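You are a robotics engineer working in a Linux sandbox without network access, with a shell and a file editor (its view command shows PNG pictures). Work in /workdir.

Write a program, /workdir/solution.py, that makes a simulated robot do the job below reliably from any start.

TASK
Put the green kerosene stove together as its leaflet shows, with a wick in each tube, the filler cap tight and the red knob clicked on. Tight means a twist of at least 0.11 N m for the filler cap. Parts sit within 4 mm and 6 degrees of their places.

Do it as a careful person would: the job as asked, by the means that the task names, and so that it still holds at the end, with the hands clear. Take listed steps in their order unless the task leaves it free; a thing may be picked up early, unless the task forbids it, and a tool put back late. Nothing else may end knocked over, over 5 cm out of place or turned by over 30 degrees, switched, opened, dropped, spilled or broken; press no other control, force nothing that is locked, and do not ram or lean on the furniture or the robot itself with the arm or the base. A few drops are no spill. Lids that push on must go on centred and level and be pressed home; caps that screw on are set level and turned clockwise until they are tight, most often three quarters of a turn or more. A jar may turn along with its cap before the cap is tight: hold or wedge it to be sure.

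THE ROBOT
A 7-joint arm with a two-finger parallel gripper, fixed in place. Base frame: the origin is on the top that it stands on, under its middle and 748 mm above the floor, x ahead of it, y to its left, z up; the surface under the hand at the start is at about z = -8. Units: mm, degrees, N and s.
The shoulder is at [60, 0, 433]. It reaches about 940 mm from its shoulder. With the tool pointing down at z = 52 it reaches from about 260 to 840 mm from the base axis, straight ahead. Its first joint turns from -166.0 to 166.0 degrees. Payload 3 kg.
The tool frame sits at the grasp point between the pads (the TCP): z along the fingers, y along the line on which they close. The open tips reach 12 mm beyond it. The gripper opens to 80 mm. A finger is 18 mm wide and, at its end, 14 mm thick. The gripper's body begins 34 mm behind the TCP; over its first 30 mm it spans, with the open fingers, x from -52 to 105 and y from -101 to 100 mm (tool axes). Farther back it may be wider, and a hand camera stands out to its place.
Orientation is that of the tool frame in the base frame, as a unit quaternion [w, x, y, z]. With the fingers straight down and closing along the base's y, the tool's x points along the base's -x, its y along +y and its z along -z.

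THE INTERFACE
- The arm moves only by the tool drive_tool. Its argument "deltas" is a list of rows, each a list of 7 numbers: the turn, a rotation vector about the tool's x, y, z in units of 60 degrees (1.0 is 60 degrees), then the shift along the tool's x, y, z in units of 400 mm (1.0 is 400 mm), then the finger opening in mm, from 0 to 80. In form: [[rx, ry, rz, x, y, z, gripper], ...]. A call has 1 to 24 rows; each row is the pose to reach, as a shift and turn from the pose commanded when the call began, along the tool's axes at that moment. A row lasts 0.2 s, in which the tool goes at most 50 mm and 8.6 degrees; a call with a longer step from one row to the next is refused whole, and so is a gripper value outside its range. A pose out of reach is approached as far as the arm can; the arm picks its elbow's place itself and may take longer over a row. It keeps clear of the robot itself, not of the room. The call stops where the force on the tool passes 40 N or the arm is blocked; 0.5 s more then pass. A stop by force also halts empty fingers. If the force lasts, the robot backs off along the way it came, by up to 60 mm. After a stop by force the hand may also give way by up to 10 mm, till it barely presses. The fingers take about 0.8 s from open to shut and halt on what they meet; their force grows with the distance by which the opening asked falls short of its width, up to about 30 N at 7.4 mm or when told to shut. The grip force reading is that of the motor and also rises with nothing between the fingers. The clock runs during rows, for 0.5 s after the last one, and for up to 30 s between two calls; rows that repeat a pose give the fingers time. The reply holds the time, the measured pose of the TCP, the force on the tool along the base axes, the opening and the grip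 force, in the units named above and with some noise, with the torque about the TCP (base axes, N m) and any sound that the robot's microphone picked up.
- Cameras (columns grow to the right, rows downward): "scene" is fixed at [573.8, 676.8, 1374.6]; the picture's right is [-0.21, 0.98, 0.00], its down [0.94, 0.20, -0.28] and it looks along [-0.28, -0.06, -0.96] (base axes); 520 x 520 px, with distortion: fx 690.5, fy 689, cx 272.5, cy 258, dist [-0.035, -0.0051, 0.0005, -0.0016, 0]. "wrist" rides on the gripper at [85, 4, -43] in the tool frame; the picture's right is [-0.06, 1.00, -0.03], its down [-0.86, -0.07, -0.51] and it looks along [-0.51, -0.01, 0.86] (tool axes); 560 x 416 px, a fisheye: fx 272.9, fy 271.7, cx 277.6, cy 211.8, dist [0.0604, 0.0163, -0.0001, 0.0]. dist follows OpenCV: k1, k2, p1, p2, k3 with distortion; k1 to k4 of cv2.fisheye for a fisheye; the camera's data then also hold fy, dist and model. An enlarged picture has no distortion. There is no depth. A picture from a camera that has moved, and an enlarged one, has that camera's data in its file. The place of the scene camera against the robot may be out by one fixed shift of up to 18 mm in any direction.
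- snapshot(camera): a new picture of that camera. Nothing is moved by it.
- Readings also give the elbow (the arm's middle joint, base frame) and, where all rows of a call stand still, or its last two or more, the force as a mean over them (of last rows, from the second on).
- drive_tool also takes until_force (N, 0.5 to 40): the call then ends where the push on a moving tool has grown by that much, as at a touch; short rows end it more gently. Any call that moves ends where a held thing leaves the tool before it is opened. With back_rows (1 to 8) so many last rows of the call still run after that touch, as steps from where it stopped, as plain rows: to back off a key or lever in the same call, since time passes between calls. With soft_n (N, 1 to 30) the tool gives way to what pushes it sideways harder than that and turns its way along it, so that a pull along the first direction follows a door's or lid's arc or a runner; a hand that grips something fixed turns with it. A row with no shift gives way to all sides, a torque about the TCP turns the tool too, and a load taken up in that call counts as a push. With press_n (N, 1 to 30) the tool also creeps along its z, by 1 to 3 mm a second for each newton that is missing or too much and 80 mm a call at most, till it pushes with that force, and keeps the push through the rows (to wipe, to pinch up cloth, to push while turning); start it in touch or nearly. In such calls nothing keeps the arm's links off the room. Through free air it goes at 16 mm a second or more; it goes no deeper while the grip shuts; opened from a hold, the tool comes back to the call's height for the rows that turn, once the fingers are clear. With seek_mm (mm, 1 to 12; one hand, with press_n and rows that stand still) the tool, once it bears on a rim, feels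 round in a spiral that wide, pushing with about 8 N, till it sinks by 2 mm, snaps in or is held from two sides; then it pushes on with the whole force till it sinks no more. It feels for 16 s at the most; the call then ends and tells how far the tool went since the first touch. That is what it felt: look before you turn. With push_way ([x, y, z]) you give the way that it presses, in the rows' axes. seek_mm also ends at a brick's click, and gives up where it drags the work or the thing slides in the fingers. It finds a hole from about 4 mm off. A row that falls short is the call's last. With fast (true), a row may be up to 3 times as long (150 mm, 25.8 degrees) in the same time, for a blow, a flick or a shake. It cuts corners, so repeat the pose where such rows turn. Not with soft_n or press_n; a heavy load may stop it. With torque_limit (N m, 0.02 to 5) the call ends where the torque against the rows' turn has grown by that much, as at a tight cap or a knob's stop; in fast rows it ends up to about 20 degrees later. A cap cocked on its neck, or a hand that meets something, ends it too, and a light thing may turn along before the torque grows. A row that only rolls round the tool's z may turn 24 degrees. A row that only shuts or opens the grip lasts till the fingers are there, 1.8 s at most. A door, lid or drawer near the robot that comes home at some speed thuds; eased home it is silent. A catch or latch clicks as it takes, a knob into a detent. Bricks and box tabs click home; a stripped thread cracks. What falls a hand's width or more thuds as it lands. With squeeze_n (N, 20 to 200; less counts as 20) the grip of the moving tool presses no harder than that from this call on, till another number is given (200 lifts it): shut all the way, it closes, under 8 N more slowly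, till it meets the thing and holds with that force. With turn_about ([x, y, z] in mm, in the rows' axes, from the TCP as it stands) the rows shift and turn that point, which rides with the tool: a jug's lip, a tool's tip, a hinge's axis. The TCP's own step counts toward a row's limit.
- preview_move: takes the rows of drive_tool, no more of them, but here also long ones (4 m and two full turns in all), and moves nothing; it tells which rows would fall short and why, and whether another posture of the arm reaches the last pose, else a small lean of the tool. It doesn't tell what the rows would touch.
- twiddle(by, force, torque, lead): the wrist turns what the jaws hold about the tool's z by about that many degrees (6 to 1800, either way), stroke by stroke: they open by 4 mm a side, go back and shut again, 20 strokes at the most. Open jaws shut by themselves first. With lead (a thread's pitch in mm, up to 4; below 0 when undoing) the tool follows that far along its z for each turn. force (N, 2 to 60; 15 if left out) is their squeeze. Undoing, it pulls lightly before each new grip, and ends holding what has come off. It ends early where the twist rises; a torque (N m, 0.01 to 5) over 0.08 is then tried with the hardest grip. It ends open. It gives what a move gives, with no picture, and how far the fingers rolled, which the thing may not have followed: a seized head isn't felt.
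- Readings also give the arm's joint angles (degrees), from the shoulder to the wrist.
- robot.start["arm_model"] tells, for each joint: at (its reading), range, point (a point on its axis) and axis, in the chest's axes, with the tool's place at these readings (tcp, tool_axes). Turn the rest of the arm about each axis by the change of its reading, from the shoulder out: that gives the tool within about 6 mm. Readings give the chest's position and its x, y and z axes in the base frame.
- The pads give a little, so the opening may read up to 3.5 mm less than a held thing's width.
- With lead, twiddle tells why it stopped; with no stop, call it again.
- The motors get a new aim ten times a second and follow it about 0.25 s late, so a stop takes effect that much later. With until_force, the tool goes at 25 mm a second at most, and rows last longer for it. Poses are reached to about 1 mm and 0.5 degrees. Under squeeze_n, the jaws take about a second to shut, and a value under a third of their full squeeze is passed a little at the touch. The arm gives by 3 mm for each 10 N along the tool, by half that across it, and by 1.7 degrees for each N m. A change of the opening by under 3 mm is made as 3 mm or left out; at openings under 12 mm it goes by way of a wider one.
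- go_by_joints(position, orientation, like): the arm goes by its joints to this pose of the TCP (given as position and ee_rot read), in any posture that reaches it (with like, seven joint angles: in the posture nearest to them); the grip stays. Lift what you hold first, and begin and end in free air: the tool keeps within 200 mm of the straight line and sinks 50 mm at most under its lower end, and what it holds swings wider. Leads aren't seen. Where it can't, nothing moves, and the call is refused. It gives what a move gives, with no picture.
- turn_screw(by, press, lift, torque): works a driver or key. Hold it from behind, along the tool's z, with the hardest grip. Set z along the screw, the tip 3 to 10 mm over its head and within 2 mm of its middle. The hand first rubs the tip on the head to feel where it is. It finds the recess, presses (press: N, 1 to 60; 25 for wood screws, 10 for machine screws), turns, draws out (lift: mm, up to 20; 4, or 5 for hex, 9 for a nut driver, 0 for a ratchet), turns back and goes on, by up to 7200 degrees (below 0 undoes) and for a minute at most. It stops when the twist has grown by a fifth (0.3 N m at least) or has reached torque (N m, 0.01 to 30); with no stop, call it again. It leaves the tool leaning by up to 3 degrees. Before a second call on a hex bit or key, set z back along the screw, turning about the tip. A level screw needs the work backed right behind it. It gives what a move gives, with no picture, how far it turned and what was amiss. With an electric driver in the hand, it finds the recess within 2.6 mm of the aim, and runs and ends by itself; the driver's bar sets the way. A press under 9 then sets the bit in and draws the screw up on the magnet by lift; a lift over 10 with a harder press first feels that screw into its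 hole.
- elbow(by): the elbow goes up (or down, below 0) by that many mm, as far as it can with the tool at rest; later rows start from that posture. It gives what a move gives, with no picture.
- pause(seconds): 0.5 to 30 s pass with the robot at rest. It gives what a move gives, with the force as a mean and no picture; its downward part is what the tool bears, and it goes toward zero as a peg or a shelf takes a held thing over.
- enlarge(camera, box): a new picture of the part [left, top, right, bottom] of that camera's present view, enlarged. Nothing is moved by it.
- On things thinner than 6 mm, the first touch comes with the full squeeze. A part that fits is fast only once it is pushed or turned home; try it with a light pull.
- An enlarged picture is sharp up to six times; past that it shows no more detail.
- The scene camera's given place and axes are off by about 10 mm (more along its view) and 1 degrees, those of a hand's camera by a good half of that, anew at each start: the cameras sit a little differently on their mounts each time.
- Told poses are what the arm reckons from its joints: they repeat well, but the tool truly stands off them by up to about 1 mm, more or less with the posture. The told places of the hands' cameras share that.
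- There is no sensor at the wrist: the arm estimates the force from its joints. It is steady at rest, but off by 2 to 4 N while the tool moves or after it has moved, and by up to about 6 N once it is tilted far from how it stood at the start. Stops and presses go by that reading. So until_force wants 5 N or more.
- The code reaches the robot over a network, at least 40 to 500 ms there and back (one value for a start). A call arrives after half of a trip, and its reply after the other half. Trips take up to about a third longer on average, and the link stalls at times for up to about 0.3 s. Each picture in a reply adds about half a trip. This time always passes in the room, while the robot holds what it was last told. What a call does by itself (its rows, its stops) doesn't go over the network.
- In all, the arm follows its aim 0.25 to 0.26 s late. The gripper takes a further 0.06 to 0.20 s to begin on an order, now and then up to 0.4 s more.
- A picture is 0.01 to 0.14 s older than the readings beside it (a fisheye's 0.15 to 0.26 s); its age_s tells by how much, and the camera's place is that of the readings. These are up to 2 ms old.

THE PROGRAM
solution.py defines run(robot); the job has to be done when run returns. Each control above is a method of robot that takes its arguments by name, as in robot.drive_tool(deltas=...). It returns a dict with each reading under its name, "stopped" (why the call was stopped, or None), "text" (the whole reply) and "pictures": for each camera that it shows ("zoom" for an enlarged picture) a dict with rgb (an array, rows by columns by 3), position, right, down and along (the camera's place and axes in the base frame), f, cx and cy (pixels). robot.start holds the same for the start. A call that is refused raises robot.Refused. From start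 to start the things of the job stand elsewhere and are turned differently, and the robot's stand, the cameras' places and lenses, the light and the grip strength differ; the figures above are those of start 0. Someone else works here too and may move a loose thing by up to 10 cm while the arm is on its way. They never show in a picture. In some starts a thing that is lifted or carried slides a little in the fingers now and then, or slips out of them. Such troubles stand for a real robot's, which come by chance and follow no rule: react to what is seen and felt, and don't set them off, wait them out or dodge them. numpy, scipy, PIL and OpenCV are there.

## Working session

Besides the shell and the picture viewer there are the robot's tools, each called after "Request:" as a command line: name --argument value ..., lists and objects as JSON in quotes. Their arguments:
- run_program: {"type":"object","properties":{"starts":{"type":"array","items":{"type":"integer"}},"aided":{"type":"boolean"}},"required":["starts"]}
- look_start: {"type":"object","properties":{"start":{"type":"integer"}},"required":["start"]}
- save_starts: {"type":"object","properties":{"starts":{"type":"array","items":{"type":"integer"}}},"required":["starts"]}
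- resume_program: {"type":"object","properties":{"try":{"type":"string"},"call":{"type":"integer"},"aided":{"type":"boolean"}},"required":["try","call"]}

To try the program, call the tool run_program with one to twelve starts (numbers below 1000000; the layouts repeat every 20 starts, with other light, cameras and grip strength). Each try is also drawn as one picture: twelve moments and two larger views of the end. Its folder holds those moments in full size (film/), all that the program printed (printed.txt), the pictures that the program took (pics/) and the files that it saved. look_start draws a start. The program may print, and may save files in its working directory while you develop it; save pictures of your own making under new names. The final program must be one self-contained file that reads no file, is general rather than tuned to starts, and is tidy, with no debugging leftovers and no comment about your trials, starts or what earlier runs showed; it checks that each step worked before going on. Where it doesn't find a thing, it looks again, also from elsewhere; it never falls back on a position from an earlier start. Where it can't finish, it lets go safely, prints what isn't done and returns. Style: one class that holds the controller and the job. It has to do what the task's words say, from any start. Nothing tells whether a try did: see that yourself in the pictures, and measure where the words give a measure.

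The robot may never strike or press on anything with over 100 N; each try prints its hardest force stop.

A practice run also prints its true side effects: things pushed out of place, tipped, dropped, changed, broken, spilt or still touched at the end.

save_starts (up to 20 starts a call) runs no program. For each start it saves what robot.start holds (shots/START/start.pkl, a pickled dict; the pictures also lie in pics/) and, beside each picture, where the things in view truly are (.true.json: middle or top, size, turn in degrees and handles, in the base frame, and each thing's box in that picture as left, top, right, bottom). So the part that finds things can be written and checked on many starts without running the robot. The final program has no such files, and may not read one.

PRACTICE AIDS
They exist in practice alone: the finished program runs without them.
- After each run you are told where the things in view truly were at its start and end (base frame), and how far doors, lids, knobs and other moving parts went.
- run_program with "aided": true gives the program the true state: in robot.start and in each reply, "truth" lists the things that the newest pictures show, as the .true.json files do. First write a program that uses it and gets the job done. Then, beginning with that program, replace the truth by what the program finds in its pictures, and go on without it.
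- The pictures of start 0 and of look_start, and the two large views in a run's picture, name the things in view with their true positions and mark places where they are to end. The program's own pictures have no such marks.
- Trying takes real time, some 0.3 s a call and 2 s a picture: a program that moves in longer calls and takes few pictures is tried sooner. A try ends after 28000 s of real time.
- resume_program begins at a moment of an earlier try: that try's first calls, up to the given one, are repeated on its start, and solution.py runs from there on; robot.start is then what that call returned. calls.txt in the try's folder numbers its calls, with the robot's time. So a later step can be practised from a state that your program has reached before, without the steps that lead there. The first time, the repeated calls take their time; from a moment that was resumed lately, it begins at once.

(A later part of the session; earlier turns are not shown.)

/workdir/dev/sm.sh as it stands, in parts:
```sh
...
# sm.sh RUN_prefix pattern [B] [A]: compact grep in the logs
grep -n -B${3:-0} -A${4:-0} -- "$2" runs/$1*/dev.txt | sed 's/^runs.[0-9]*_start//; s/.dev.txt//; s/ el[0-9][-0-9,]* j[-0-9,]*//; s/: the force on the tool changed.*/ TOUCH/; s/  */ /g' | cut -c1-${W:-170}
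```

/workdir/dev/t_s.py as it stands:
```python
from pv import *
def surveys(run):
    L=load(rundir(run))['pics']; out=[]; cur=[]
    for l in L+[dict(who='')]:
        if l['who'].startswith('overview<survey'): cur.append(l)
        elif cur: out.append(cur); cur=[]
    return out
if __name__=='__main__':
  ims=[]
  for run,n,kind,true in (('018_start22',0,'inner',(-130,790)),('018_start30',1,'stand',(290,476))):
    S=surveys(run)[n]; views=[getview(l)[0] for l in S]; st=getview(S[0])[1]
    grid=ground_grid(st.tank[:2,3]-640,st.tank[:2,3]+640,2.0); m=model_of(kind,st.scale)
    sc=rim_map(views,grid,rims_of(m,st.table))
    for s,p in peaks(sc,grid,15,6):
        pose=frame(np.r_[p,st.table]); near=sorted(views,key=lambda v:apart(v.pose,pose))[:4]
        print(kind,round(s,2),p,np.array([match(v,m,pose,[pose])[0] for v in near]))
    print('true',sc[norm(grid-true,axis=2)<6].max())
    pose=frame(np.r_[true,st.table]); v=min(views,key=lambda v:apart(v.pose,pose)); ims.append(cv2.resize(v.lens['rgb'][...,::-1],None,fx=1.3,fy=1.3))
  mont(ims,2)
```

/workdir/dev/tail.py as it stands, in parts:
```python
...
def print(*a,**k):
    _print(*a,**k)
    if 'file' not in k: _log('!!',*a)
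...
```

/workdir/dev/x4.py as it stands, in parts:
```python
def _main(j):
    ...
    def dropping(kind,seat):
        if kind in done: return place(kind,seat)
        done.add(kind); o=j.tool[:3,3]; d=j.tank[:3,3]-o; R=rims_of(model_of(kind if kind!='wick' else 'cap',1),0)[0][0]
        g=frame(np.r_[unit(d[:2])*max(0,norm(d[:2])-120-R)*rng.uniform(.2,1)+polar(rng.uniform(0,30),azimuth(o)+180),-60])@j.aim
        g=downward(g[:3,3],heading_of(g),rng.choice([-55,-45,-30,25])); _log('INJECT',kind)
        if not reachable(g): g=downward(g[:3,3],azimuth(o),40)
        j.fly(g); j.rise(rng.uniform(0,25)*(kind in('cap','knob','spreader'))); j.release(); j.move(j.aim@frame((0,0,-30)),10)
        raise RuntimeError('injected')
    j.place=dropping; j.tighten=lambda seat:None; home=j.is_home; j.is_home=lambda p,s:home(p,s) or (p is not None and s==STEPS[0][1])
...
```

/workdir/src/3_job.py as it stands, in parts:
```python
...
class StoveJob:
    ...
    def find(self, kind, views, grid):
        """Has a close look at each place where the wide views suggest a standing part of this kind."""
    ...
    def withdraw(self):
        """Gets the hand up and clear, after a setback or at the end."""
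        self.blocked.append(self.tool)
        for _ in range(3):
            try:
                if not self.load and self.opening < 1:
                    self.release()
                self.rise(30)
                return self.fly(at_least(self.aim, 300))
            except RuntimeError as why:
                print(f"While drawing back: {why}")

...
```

```bash
cd /workdir && cat > dev/fl.py <<'E'
import sys,re,glob,collections
# fl.py RUNDIR..: the last motion line before each '!!'
for d in sys.argv[1:]:
    L=open(d+'/dev.txt').read().split('\n'); last=None; print('==',d)
    for i,l in enumerate(L):
        if l.startswith('!!') and 'injected' not in l and 'drawing back' not in l:
            p=L[i-1]
            p=re.sub(r' Mz \S+','',p); p=re.sub(r'out of reach, approached as far as the arm can: row \d+ \(row \d+:','OOR',p); p=p.replace('(1 is at the shoulder)',''); p=re.sub(' +',' ',p)
            key=(l,p.split()[2] if len(p.split())>2 else p, p[p.find('OOR'):][:14])
            if key[1:]!=last: print(i+1,l[3:40],'<=',p[:190])
            last=key[1:]
E
python dev/fl.py runs/022_start15 runs/022_start16 runs/022_start18
```

```text
== runs/022_start15
198 filler cap: it was not found <=  #74 find<survey cap 0.30 [570.1 318.5 -9.2] tilt 0.0 
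536 red knob: the hand was stopped on its <= 504 t1360 follow<fly<set_down [-208.4 315.3 264.7] h95 F [0.4 1.9 0.6] g 26.5 26.5 el469,-318 j37,85,96,87 OOR the arm would meet the robot's body; short by 5.0 mm and 2.0 degrees)
566 wick: the hand was stopped on its way <= 528 t1459 follow<fly<inspect [-229.2 321.4 326.6] h177 F [-0.7 1. 0.4] g 34.4 0.0 el458,-315 j42,89,105,6 OOR the arm would meet the robot's body; short by 17.0 mm and 1.0 degrees)
1826 outer sleeve: the hand met something  <= 1439 t3800 follow<feel<lower [-65.2 640.3 120. ] h-124 F [ 0.2 0.8 -1.4] g 16.8 0.0 el595,-44 j88,46,13,-124 stopped in row 3: the force on the tool changed by as much a
2211 heat shield: it isn't where it was <=  #633 confirm<take shield 0.26 [-17.6 609.3 -9.2] tilt 0.0 
2620 heat shield: the hand was stopped on  <= 2058 t5596 follow<fly<inspect [-132.8 288.9 278.4] h-176 F [ 1.2 1.1 -1.5] g 16.8 0.0 el643,-249 j8,52,105,-19 OOR the arm would meet the robot's body; short by 24.0 mm and 1.0 degrees)
2850 heat shield: it isn't where it was <=  #825 confirm<take shield 0.28 [162.2 483.9 35. ] tilt 5.0 
3050 pot stand: it was not found <=  FALLEN [273. 190.6 -9.2] #884 stand q0.54 [172.7 255. 68.4] tilt 79 0
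3227 pot stand: it was not found <=  FALLEN [275. 188.9 -9.2] #947 stand q0.56 [182.6 238.2 79.7] tilt 75 0
3374 pot stand: it isn't where it was <=  #998 confirm<take stand 0.49 [256.3 398.6 132.5] tilt 112.6 yaw 125.8 
== runs/022_start16
329 red knob: the hand met something on i <= 277 t652 follow<feel<lower [ 474.3 -143.9 21.2] h5 F [-1.1 2. -0.2] g 42.3 0.1 el547,12 j-18,55,5,-4 stopped in row 3: the force on the tool changed by as much a
830 inner sleeve: the hand was stopped on <= 666 t1614 follow<fly<inspect [-84.9 283.6 236.1] h44 F [ 0.4 2.5 -0.5] g 54.7 0.1 el743,-103 j-18,22,125,99 OOR the arm would meet the robot's body; short by 12.0 mm and 1.0 degrees)
1948 pot stand: it was not found <=  #507 find<survey stand 0.22 [147.1 146.2 -8.5] tilt 0.0 yaw 112.0 err [ -24.9 -156.8 -94.6] tilt 59 yaw 27.0 
2104 pot stand: the hand was stopped on it <= 1522 t3758 follow<fly<inspect [-60.8 317.7 220.3] h-150 F [-0.3 2.7 -0.5] g 29.0 0.0 el756,22 j88,-8,27,-54 OOR the arm would meet the robot's body; short by 12.0 mm and 6.0 degrees)
2301 pot stand: the hand met something on  <= 1623 t4001 follow<feel<lower [ 67. 278.1 162.4] h79 F [-0.4 3.4 1.1] g 35.9 0.1 el746,13 j127,2,-35,64 stopped in row 3: the force on the tool changed by as much a
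== runs/022_start18
392 filler cap: it slipped out of the fin <= 377 t1070 follow<fly<set_down [266.4 264.2 100.6] h-120 F [-0.2 2.1 0.1] g 0.0 22.4 el630,-196 j-12,43,54,-147 stopped in row 12: the held thing left the tool; the commanded pose is now the 
464 filler cap: the hand was stopped on i <= 448 t1243 follow<fly<inspect [ 475.1 -114.4 227.5] h121 F [-1.4 0.1 0.2] g 8.1 0.1 el734,-57 j-74,11,54,-145 stopped in row 7: the force on the tool passed its limit at 
707 wick: the hand was stopped on its way <= 668 t1791 follow<fly<take [637.3 -62.7 248.8] h87 F [-0.7 0.2 0. ] g 25.8 0.1 el701,2 j-3,20,-5,-111 stopped in row 14: the force on the tool passed its limit at
1099 wick: it isn't where it was <=  #317 confirm<take wick 0.50 [654.4 -65.5 78.3] tilt 91.7 err [ 457.5 -586. -31.5] tilt 0 
1335 wick: the hand was stopped on its way <= 1035 t2634 follow<fly<take [570.9 -44.3 279.9] h6 F [ 0. -0.6 -1.2] g 67.9 0.1 el736,11 j10,7,-14,-10 stopped in row 8: the force on the tool passed its limit at 
1831 inner sleeve: the hand was stopped on <= 1306 t3258 follow<fly<inspect [ 489.8 -103. 232.1] h102 F [0.1 1.2 0.7] g 53.6 0.1 el736,-3 j-10,7,-7,-140 stopped in row 6: the force on the tool passed its limit at 
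3265 heat shield: it was not found <=  #807 find<survey shield 0.26 [ 846.5 -101.3 -1.1] tilt 0.0 err [ 286.5 -399.3 -6.9] tilt 90 
3560 heat shield: the hand was stopped on  <= 2314 t5802 follow<fly<inspect [ 664.6 -203.3 229.7] h98 F [ 0.7 -1.6 2. ] g 8.4 0.1 el648,-29 j-28,34,7,-126 stopped in row 8: the force on the tool passed its limit at 
4154 pot stand: it was not found <=  FALLEN [468.9 26.3 -1.1] #1010 stand q0.56 [431.2 60.8 71.8] tilt 67 err [-16.8 9.8 1.8] tilt 68 0
```

```bash
cd /workdir && cat dev/top.py; grep -n 'passed its limit' runs/022_start18/dev.txt | cut -c1-110 | head -20; tail -12 runs/022_start18/printed.txt
```

```text
# top.py RUN [survey no]: top-down mosaic of a survey with the clutter points
from t_s import *
def mosaic(views,grid,z):
    L=np.dstack([grid,np.full(grid.shape[:2],z)]); best=np.full(grid.shape[:2],1e9); im=np.zeros(grid.shape[:2]+(3,))
    for v in views:
        px=project(v,L); d=norm(grid-v.pose[:2,3],axis=2)+1e9*(sample(v.clear,px)<.99); m=d<best; im[m]=sample(v.image,px)[m]; best=np.minimum(best,d)
    return np.ascontiguousarray(im.astype(np.uint8)[...,::-1])
if __name__=='__main__':
    S=surveys(sys.argv[1])[int((sys.argv+[0])[2])]; views=[getview(l)[0] for l in S]; st=getview(S[0])[1]; D=load(rundir(sys.argv[1]))
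    grid=ground_grid(st.tank[:2,3]-640,st.tank[:2,3]+640,1.4); im=mosaic(views,grid,st.table)
    for p in D['clutter']: cv2.circle(im,tuple(((p[:2]-grid[0,0])/1.4).astype(int).tolist()),0,(255,int(min(255,p[2])),0))
    cv2.imwrite('v/a.png',im[::-1]); print(grid[-1,0])
463:448 t1243 follow<fly<inspect  [ 475.1 -114.4  227.5] h121 F [-1.4  0.1  0.2] Mz -0.11 g 8.1 0.1 el734,-57 
467:451 t1248 follow<fly<inspect  [503.4 -59.2 236.6] h121 F [-5.   0.1  5. ] Mz 0.0 g 7.8 0.0 el733,-64 j-69,
592:569 t1542 follow<fly<inspect  [ 495.7 -120.8  230. ] h109 F [-1.3 -0.5 -0.3] Mz -0.09 g 33.3 0.0 el728,-70
596:572 t1547 follow<fly<inspect  [509.8 -76.  274.4] h109 F [-3.1 -3.4  3.6] Mz -0.27 g 28.7 0.0 el745,-24 j-
694:665 t1778 follow<fly<inspect  [ 564.7 -203.5  270.1] h70 F [-2.4  1.1  1.7] Mz -0.07 g 30.7 1.2 el720,5 j-
706:668 t1791 follow<fly<take  [637.3 -62.7 248.8] h87 F [-0.7  0.2  0. ] Mz -0.05 g 25.8 0.1 el701,2 j-3,20,-
1334:1035 t2634 follow<fly<take  [570.9 -44.3 279.9] h6 F [ 0.  -0.6 -1.2] Mz 0.04 g 67.9 0.1 el736,11 j10,7,-
1830:1306 t3258 follow<fly<inspect  [ 489.8 -103.   232.1] h102 F [0.1 1.2 0.7] Mz 0.06 g 53.6 0.1 el736,-3 j-
2045:1431 t3557 follow<fly<inspect  [493.6 -99.9 232.7] h105 F [-0.2 -2.  -0.3] Mz 0.05 g 53.6 0.1 el732,31 j2
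2304:1567 t3876 follow<fly<inspect  [494.3 -99.3 231.2] h101 F [-1.9  0.4  2.2] Mz 0.08 g 53.6 0.0 el733,30 j2
2610:1738 t4311 follow<fly<inspect  [ 508.2 -165.1  232.5] h110 F [-0.9  0.   0.2] Mz 0.06 g 10.1 0.0 el723,-2
2614:1741 t4316 follow<fly<inspect  [ 522.  -124.9  274.1] h114 F [-0.7 -0.2  0.7] Mz -0.08 g 14.2 0.0 el735,-
3559:2314 t5802 follow<fly<inspect  [ 664.6 -203.3  229.7] h98 F [ 0.7 -1.6  2. ] Mz 0.05 g 8.4 0.1 el648,-29 
3689:2393 t5988 follow<fly<inspect  [ 650.8 -155.   211.1] h50 F [-1.4 -0.6  0.5] Mz -0.01 g 8.4 0.0 el639,128
3838:2477 t6221 follow<fly<inspect  [ 504.7 -150.5  225.4] h78 F [ 1.4 -0.3  0.5] Mz 0.08 g 8.4 0.0 el731,33 j
3885:2532 t6323 follow<fly<inspect  [ 622.6 -104.8  204.8] h14 F [ 0.1 -0.5  1.3] Mz 0.1 g 28.4 0.1 el687,17 j
3896:2540 t6343 follow<fly<inspect  [ 651.2 -116.7  200.2] h55 F [0.2 0.2 0.5] Mz 0.07 g 28.4 0.0 el671,-3 j-1
3900:2543 t6347 follow<fly<inspect  [ 625.2 -142.4  190.1] h19 F [-0.3 -1.4  3. ] Mz -0.04 g 28.4 0.0 el677,2 
```

View /workdir/runs/022_start18/film.png

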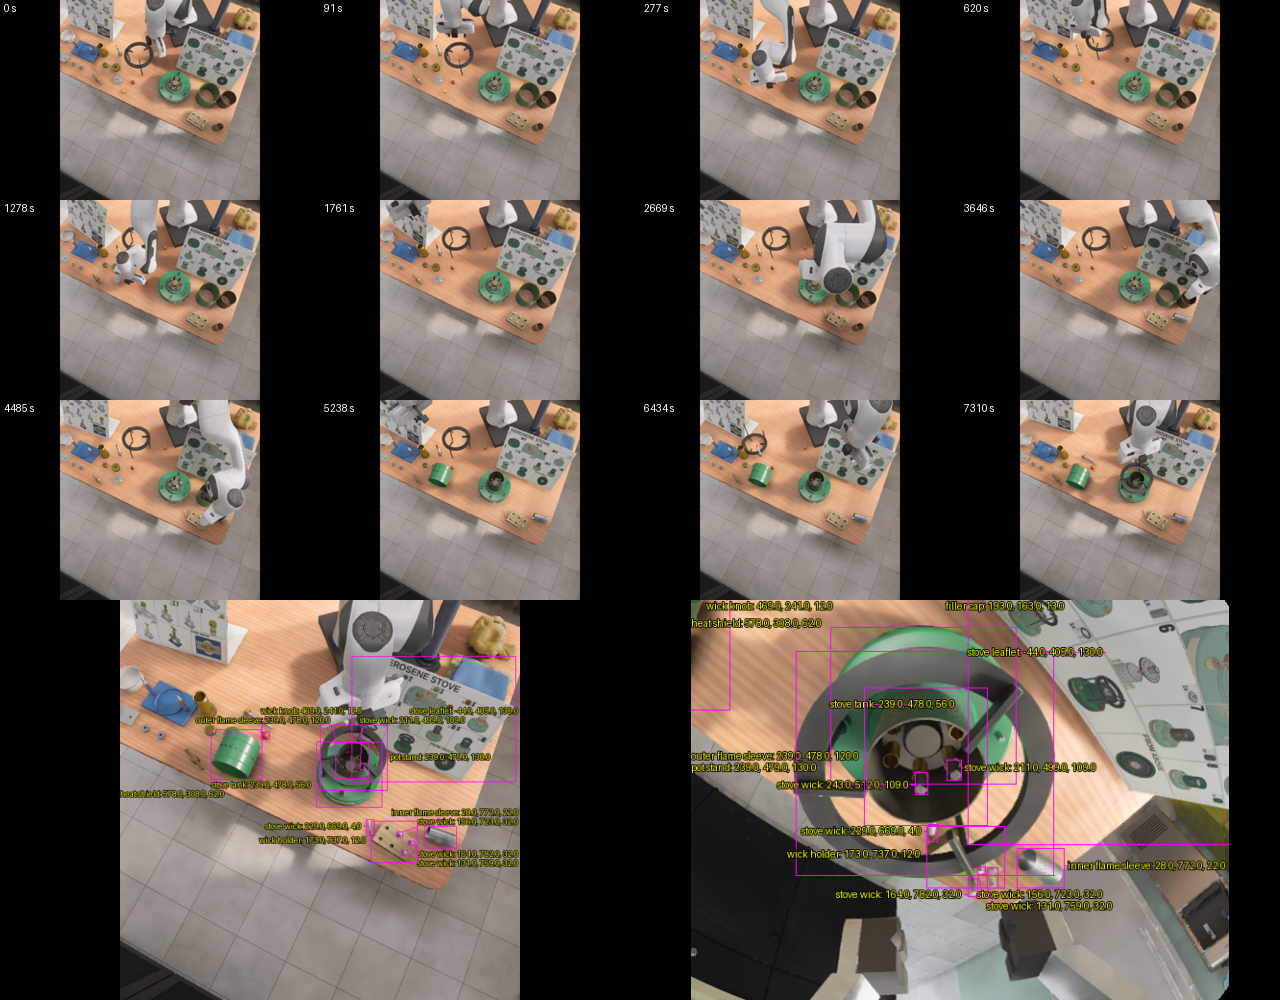

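```bash
cd /workdir && sed -n '500,537p' runs/022_start15/dev.txt | grep -v 'find<survey' | sed 's/ Mz [-0-9.]*//; s/  */ /g' | cut -c1-170; echo; grep -h FALLEN runs/022_start*/dev.txt | awk '$NF>0' | sed 's/  */ /g' | cut -c9-130; grep -n "product(heading_of" runs/019_start3/solution.py
```

```text
475 t1241 follow<fly<inspect [747.7 108.3 196.4] h40 F [ 0.3 0.3 -0.1] g 34.7 0.0 el592,85 j35,48,-32,-48
477 t1246 follow<fly<inspect [807. 108.6 196.7] h160 F [-0.1 1.6 0.8] g 34.7 0.1 el552,20 j14,54,-9,-156
479 t1252 follow<fly<inspect [592.6 467. 153.6] h160 F [0.1 2.2 1.2] g 34.7 0.2 el577,20 j47,49,-7,-123
480 t1258 follow<fly<inspect [224.8 639.4 156.5] h160 F [ 1.1 0.2 -0.4] g 34.7 0.1 el615,13 j80,42,-4,-87
481 t1260 follow<fly<inspect [173.4 644.3 197. ] h160 F [1.1 1. 1.3] g 34.7 0.1 el640,13 j85,36,-5,-83
483 t1265 follow<fly<inspect [114.6 642.5 196.6] h40 F [-1.3 2. 1. ] g 34.7 0.0 el633,78 j112,39,-29,29
485 t1271 follow<fly<inspect [ 93.3 581.8 316.6] h60 F [-0.5 0.9 0.9] g 34.7 0.1 el717,44 j119,16,-34,19
487 t1276 follow<fly<inspect [234.9 652.5 316.5] h180 F [0.9 0.3 0.2] g 34.7 0.0 el670,16 j82,29,-9,-108
489 t1281 follow<fly<inspect [164.4 746.8 316.7] h-100 F [1.9 1.8 0.4] g 34.7 0.1 el600,-11 j78,45,6,-176
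491 t1287 follow<fly<inspect [235.5 487. 267.1] h120 F [0.2 1.4 0. ] g 34.7 0.0 el736,1 j74,7,-4,-85
 FALLEN [143.3 657.6 -9.2] #190 knob q0.89 [143.6 660.3 3. ] tilt 86 1
 > plan_grip knob cost 47.0 turn 141 tilt 13 slant 77
 > plan_grip knob cost 45.4 turn 141 tilt 13 slant 77
 > plan_grip shield cost 1.2 turn 25 tilt 0 slant 0
 > plan_grip knob cost 47.0 turn 141 tilt 13 slant 77
493 t1313 follow<fly<take [143.2 659.7 159. ] h-91 F [0.5 1.3 0.3] g 41.7 0.0 el617,-57 j65,42,17,-192
 #194 confirm<take knob 0.78 [143.7 668.8 2.3] tilt 85.6 
495 t1319 follow<feel<lower [143.7 658.9 49.7] h-91 F [1.2 1. 2.1] g 41.7 0.1 el543,-63 j67,56,15,-193
 #195 confirm<take knob 0.68 [142.9 667.9 2.3] tilt 85.6 
497 t1323 follow<feel<lower [143.4 658. 10.2] h-91 F [0.3 1.3 1.8] g 41.6 0.0 el511,-68 j67,62,15,-191 stopped in row 15: the force on the tool changed by as much 
498 t1325 follow<feel<lower [143.5 658.1 10.2] h-91 F [0.4 1.3 1.9] g 41.6 0.1 el511,-68 j67,62,15,-191
499 t1326 grip<take<pick [143.1 658.5 9.7] h-91 F [0.8 2. 2.5] g 26.5 26.9 el510,-68 j67,62,15,-191
500 t1328 follow<rise<take [143.2 658.4 39.6] h-91 F [0.3 1.2 0. ] g 26.5 26.5 el534,-70 j66,58,16,-190
 #196 track_load<set_down knob 0.43 [142.8 668.2 32.4] tilt 86.8 slide [-0.1 -0.4 -0.1] [ 0.3 1.2 -0.3]
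 #196 track_load<set_down knob 0.46 [143.5 671.8 34.7] tilt 84.4 slide [ 4.2 -0.3 -2.3] [ 0.1 -1.2 -0. ]
502 t1352 follow<fly<set_down [-153. 444.2 246.6] h149 F [0.9 1.4 0.4] g 26.5 26.3 el732,12 j128,9,-11,-28
503 t1357 follow<fly<set_down [-201.5 342.5 274.9] h106 F [0.3 0.3 0.2] g 26.5 27.0 el672,-214 j32,42,93,60 out of reach, approached as far as the arm can: row 8 (row 8: 
504 t1360 follow<fly<set_down [-208.4 315.3 264.7] h95 F [0.4 1.9 0.6] g 26.5 26.5 el469,-318 j37,85,96,87 out of reach, approached as far as the arm can: row 7 (row 7: t
!! red knob: the hand was stopped on its way
505 t1362 follow<rise<withdraw [-208.8 315.4 294.9] h95 F [-0.3 0.6 -0.7] g 26.5 26.7 el456,-319 j38,89,101,88

[437.9 376.4 -1.3] #58 cap q0.84 [433.9 375.5 11.9] tilt 88 err [-0.1 -0.5 -1.1] tilt 90 2
[293.9 224.4 -1.3] #65 stand q0.97 [295.4 226. 70.3] tilt 0 err [ 0.4 0. -0.7] tilt 0 2
[387. 405.1 -1.3] #72 cap q0.95 [398.4 405.6 6. ] tilt 0 err [ 0.4 -0.4 -0. ] tilt 0 4
[212.3 616.9 -1.3] #107 knob q0.88 [213.3 617.5 10.9] tilt 90 err [ 0.3 -0.5 -0.1] tilt 90 1
[378.2 408.1 -1.3] #114 knob q0.98 [377.2 413.9 7.3] tilt 1 err [ 0.2 -0.1 0.3] tilt 0 4
[ 87.9 636.8 -1.3] #195 inner q0.95 [ 54.7 670.7 21.8] tilt 90 err [ 0.7 0.7 -0.2] tilt 90 3
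[389.9 411.9 -1.3] #202 shield q0.96 [388.5 412.4 56.5] tilt 0 err [0.5 0.4 0.5] tilt 0 2
[-38.3 577.8 -1.3] #209 inner q0.96 [-29.5 586.5 41.4] tilt 180 2
[ 81.9 791.2 -9.2] #152 cap q0.67 [ 66.8 774.4 2.1] tilt 101 1
[143.3 657.6 -9.2] #190 knob q0.89 [143.6 660.3 3. ] tilt 86 1
[ 63.5 651.2 -9.2] #285 wick q0.94 [ 55.2 655.3 -4.7] tilt 89 5
[ 82.4 641. -9.2] #386 inner q0.96 [ 64.6 659.1 13.4] tilt 90 2
[-23.3 640.9 -9.2] #522 outer q0.99 [-26.1 614.2 41. ] tilt 0 2
[-21.5 639.2 -9.2] #573 outer q0.99 [-26. 614.2 40.8] tilt 0 2
[-23.6 640.9 -9.2] #624 outer q0.99 [-25.9 614.3 41.2] tilt 0 3
[228.7 414.8 -9.2] #821 shield q0.67 [157.4 483.3 93.2] tilt 175 1
[171.1 314.9 -9.2] #994 stand q0.70 [225. 339.5 104.5] tilt 113 1
[513.9 88.7 -8.5] #61 cap q0.98 [515.3 94.5 -1.2] tilt 0 err [ 0.3 0.5 -1.2] tilt 0 5
[ 473.6 -142.5 -8.5] #99 knob q0.84 [ 474.4 -142.9 -0.9] tilt 180 err [ 0.4 0.1 -1.9] tilt 180 4
[ 473.3 -142. -8.5] #130 knob q0.82 [ 474.4 -142.8 -1.2] tilt 179 err [ 0.4 0.2 -2.2] tilt 180 4
[ 29.1 305.3 -8.5] #137 stand q0.94 [ 30.8 306.4 63.3] tilt 0 err [ 0.8 0.4 -1.7] tilt 0 1
[364.1 -43.8 -8.5] #144 knob q0.97 [361.9 -35.8 3.6] tilt 90 err [-0.1 -0.8 -1.4] tilt 90 2
[361.7 -46. -8.5] #151 knob q0.99 [363. -40.7 -0.3] tilt 0 err [ 0. -0.7 -1.3] tilt 0 4
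[582.7 398.2 -8.5] #195 outer q0.97 [583.1 398.7 41.6] tilt 180 err [ 0.1 -0.3 -1.4] tilt 0 2
[192.4 321.3 -8.5] #594 stand q0.78 [172.4 305.9 157.5] tilt 59 err [ 0.4 0.9 -1.5] tilt 59 1
[358.9 367.7 -1.1] #59 cap q0.98 [362.6 366.5 7. ] tilt 180 err [ 0.6 0.5 -0. ] tilt 180 5
[379.1 160.8 -1.1] #66 stand q0.98 [378.7 161.1 69.2] tilt 0 err [-0.3 0.1 -0.8] tilt 0 1
[223.5 256.4 -1.1] #73 cap q0.97 [209.7 255.1 6.4] tilt 180 err [-0.3 0.1 -0.6] tilt 180 5
[362.9 107.7 -1.1] #80 stand q0.97 [362.5 108.9 69.3] tilt 0 err [ 0.5 0.9 -0.7] tilt 0 1
[241.2 254.8 -1.1] #87 cap q0.92 [241.4 239.1 6.7] tilt 180 err [ 0.4 0.1 -0.3] tilt 180 5
[241.1 249.2 -1.1] #94 cap q0.96 [230.8 234.2 6.7] tilt 179 err [ 0.8 0.2 -0.3] tilt 180 5
[386. 94.2 -1.1] #101 stand q0.96 [385.3 95. 69.1] tilt 0 err [ 0.3 0. -0.9] tilt 0 2
[670.9 -60.1 -1.1] #308 wick q0.77 [667.1 -88. 77.5] tilt 92 err [ 438.1 -757. 73.5] tilt 90 5
[671.1 -60. -1.1] #366 wick q0.73 [679.6 -70.2 17.4] tilt 91 err [ 468.6 -568.2 -91.6] tilt 0 2
[ 59.3 663.7 -1.1] #709 outer q0.98 [ 53.1 611.7 48.6] tilt 180 err [ 0.1 0.7 -0.4] tilt 0 2
[448.1 379.4 -1.1] #716 shield q0.89 [447.1 380.1 56.1] tilt 0 err [0.1 0.1 0.1] tilt 0 2
[579.3 -13.8 -1.1] #1003 stand q0.89 [543.8 3.9 72.7] tilt 177 err [ 0.8 -0.1 -0.3] tilt 177 1
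[443. 16.5 -1.1] #1082 stand q0.96 [448.4 51.7 68.8] tilt 67 err [ 0.4 0.7 -1.2] tilt 68 1
[178.6 303.4 -6.2] #120 shield q0.97 [193.9 286.2 53.7] tilt 90 err [-0.1 0.2 -0.3] tilt 90 2
[278.9 176.2 -6.2] #127 shield q0.97 [275.9 181.6 47. ] tilt 0 err [-0.1 0.6 0. ] tilt 0 2
[-57.5 551.8 -6.2] #169 stand q0.88 [-72.7 562.2 60.2] tilt 180 err [0.3 0.2 0.2] tilt 180 1
[-64.5 559.7 -6.2] #176 stand q0.79 [-32.7 557.9 76.3] tilt 159 err [-0.7 0.9 0.3] tilt 159 1
[-11.7 543.5 -6.2] #256 stand q0.79 [-33.6 559.7 76.2] tilt 159 err [-0.6 0.7 0.2] tilt 159 1
820:        for heading, pitch in product(heading_of(self.tool) + np.arange(0, 360, 20), (0, 20, -25, -50)):
```

```bash
cd /workdir && cat dev/ed.py dev/t_s.py dev/t_g.py
```

```text
import re
def sub(f,a,b):
    p='/workdir/src/'+{1:'1_head.py',2:'2_vision.py',3:'3_job.py'}[f]; s=open(p).read()
    assert s.count(a)==1,(s.count(a),a); open(p,'w').write(s.replace(a,b))
def fn(f,name,new):
    """replace a function/method by new text (may hold several defs, or be empty)"""
    p='/workdir/src/'+{1:'1_head.py',2:'2_vision.py',3:'3_job.py'}[f]; s=open(p).read(); import ast
    n=[n for top in ast.parse(s).body for n in ([top]+(top.body if isinstance(top,ast.ClassDef) else [])) if isinstance(n,ast.FunctionDef) and n.name==name]; assert len(n)==1,name
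    n=n[0]; L=s.split('\n'); a=min([n.lineno]+[d.lineno for d in n.decorator_list])-1; b=n.end_lineno
    if not new.strip():
        while b<len(L)-1 and not L[b].strip(): b+=1
    L[a:b]=new.strip('\n').split('\n') if new.strip() else []; open(p,'w').write('\n'.join(L))
from pv import *
def surveys(run):
    L=load(rundir(run))['pics']; out=[]; cur=[]
    for l in L+[dict(who='')]:
        if l['who'].startswith('overview<survey'): cur.append(l)
        elif cur: out.append(cur); cur=[]
    return out
if __name__=='__main__':
  ims=[]
  for run,n,kind,true in (('018_start22',0,'inner',(-130,790)),('018_start30',1,'stand',(290,476))):
    S=surveys(run)[n]; views=[getview(l)[0] for l in S]; st=getview(S[0])[1]
    grid=ground_grid(st.tank[:2,3]-640,st.tank[:2,3]+640,2.0); m=model_of(kind,st.scale)
    sc=rim_map(views,grid,rims_of(m,st.table))
    for s,p in peaks(sc,grid,15,6):
        pose=frame(np.r_[p,st.table]); near=sorted(views,key=lambda v:apart(v.pose,pose))[:4]
        print(kind,round(s,2),p,np.array([match(v,m,pose,[pose])[0] for v in near]))
    print('true',sc[norm(grid-true,axis=2)<6].max())
    pose=frame(np.r_[true,st.table]); v=min(views,key=lambda v:apart(v.pose,pose)); ims.append(cv2.resize(v.lens['rgb'][...,::-1],None,fx=1.3,fy=1.3))
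  mont(ims,2)
from off import *
import json
def job_of(n):
    T=[]
    for f in glob.glob(f'shots/{n}/pics/*scene.true.json')+glob.glob(f'shots/{n}/pics/*wrist.true.json')+glob.glob(f'shots/{n+20}/pics/*.true.json'):
        d=json.load(open(f)); d=d if isinstance(d,list) else d.get('things',d)
        T+=[t for t in d if not any(u['name']==t['name'] and (t['name']!='stove wick' or norm(np.subtract(u['centre'],t['centre'])[:2])<15) for u in T)]
    j=StoveJob.__new__(StoveJob); t=[t for t in T if t['name']=='stove tank'][0]
    j.scale=t['size'][0]/216; j.table=t['foot_top_z'][0]; j.tank=frame((*t['centre'][:2],j.table),(0,0,t['yaw'])); j.fitted=[]; j.loose=[]; j.load=None; j.blocked=[]; C=[np.zeros((0,3))]
    for t in T:
        k=[k for k in NM if NM[k]==t['name']]
        if 'leaflet' in t['name'] or 'holder' in t['name']:
            F=frame((*t['centre'][:2],j.table),(0,0,t['yaw'])); a,b,h=t['size']; sg=np.sign(carry(inv(F),j.tank[:3,3])[1])
            C.append(carry(F,[(x,sg*(b/2-u*b*(.7 if h>50 else 1)),u*h if h>50 else h) for x in np.linspace(-a/2,a/2,40) for u in np.linspace(0,1,20)]))
        elif not k: C.append(circle(np.array(t['centre'][:2]),max(t['size'][:2])/2,t['foot_top_z'][1],20))
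        elif k[0]!='tank': k=k[0]; j.loose.append(SimpleNamespace(kind=k,model=model_of('stored wick' if k=='wick' else k,j.scale),pose=frame((*t['centre'][:2],j.table+5.8*(k=='wick')),(0,0,t['yaw']))))
    j.clutter=np.vstack(C); j.truth=T; return j
def one(n):
    j=job_of(n); out=[]
    for kind,seat in STEPS:
        try:
            (c,g),p=min([(j.plan_grip(p),p) for p in j.loose if p.kind==kind],key=lambda x:x[0][0])
        except Exception as e: out.append('%s %s'%(kind,str(e)[:10])); continue
        j.loose=[q for q in j.loose if q is not p]; j.tool=g; j.load=SimpleNamespace(kind=kind,gap=GRASPS[kind].width,held=inv(g)@p.pose)
        s=j.seat_pose(seat); T=s@spin(j.plan_turn(s))@inv(j.load.held); c2=crowding(T,j.load.gap+10,j.nearby(s),j.table)+100*(not reachable(T))
        if c>10 or c2>25: out.append('%s %.0f/%.0f p%.0f r%.0f'%(kind,c,c2,180-tilt_of(g),norm(g[:2,3]-SHOULDER[:2])))
        j.fitted.append((kind,seat))
    return '%d %s'%(n,' | '.join(out))
if __name__=='__main__': print('\n'.join(pmap(one,range(20))))
```

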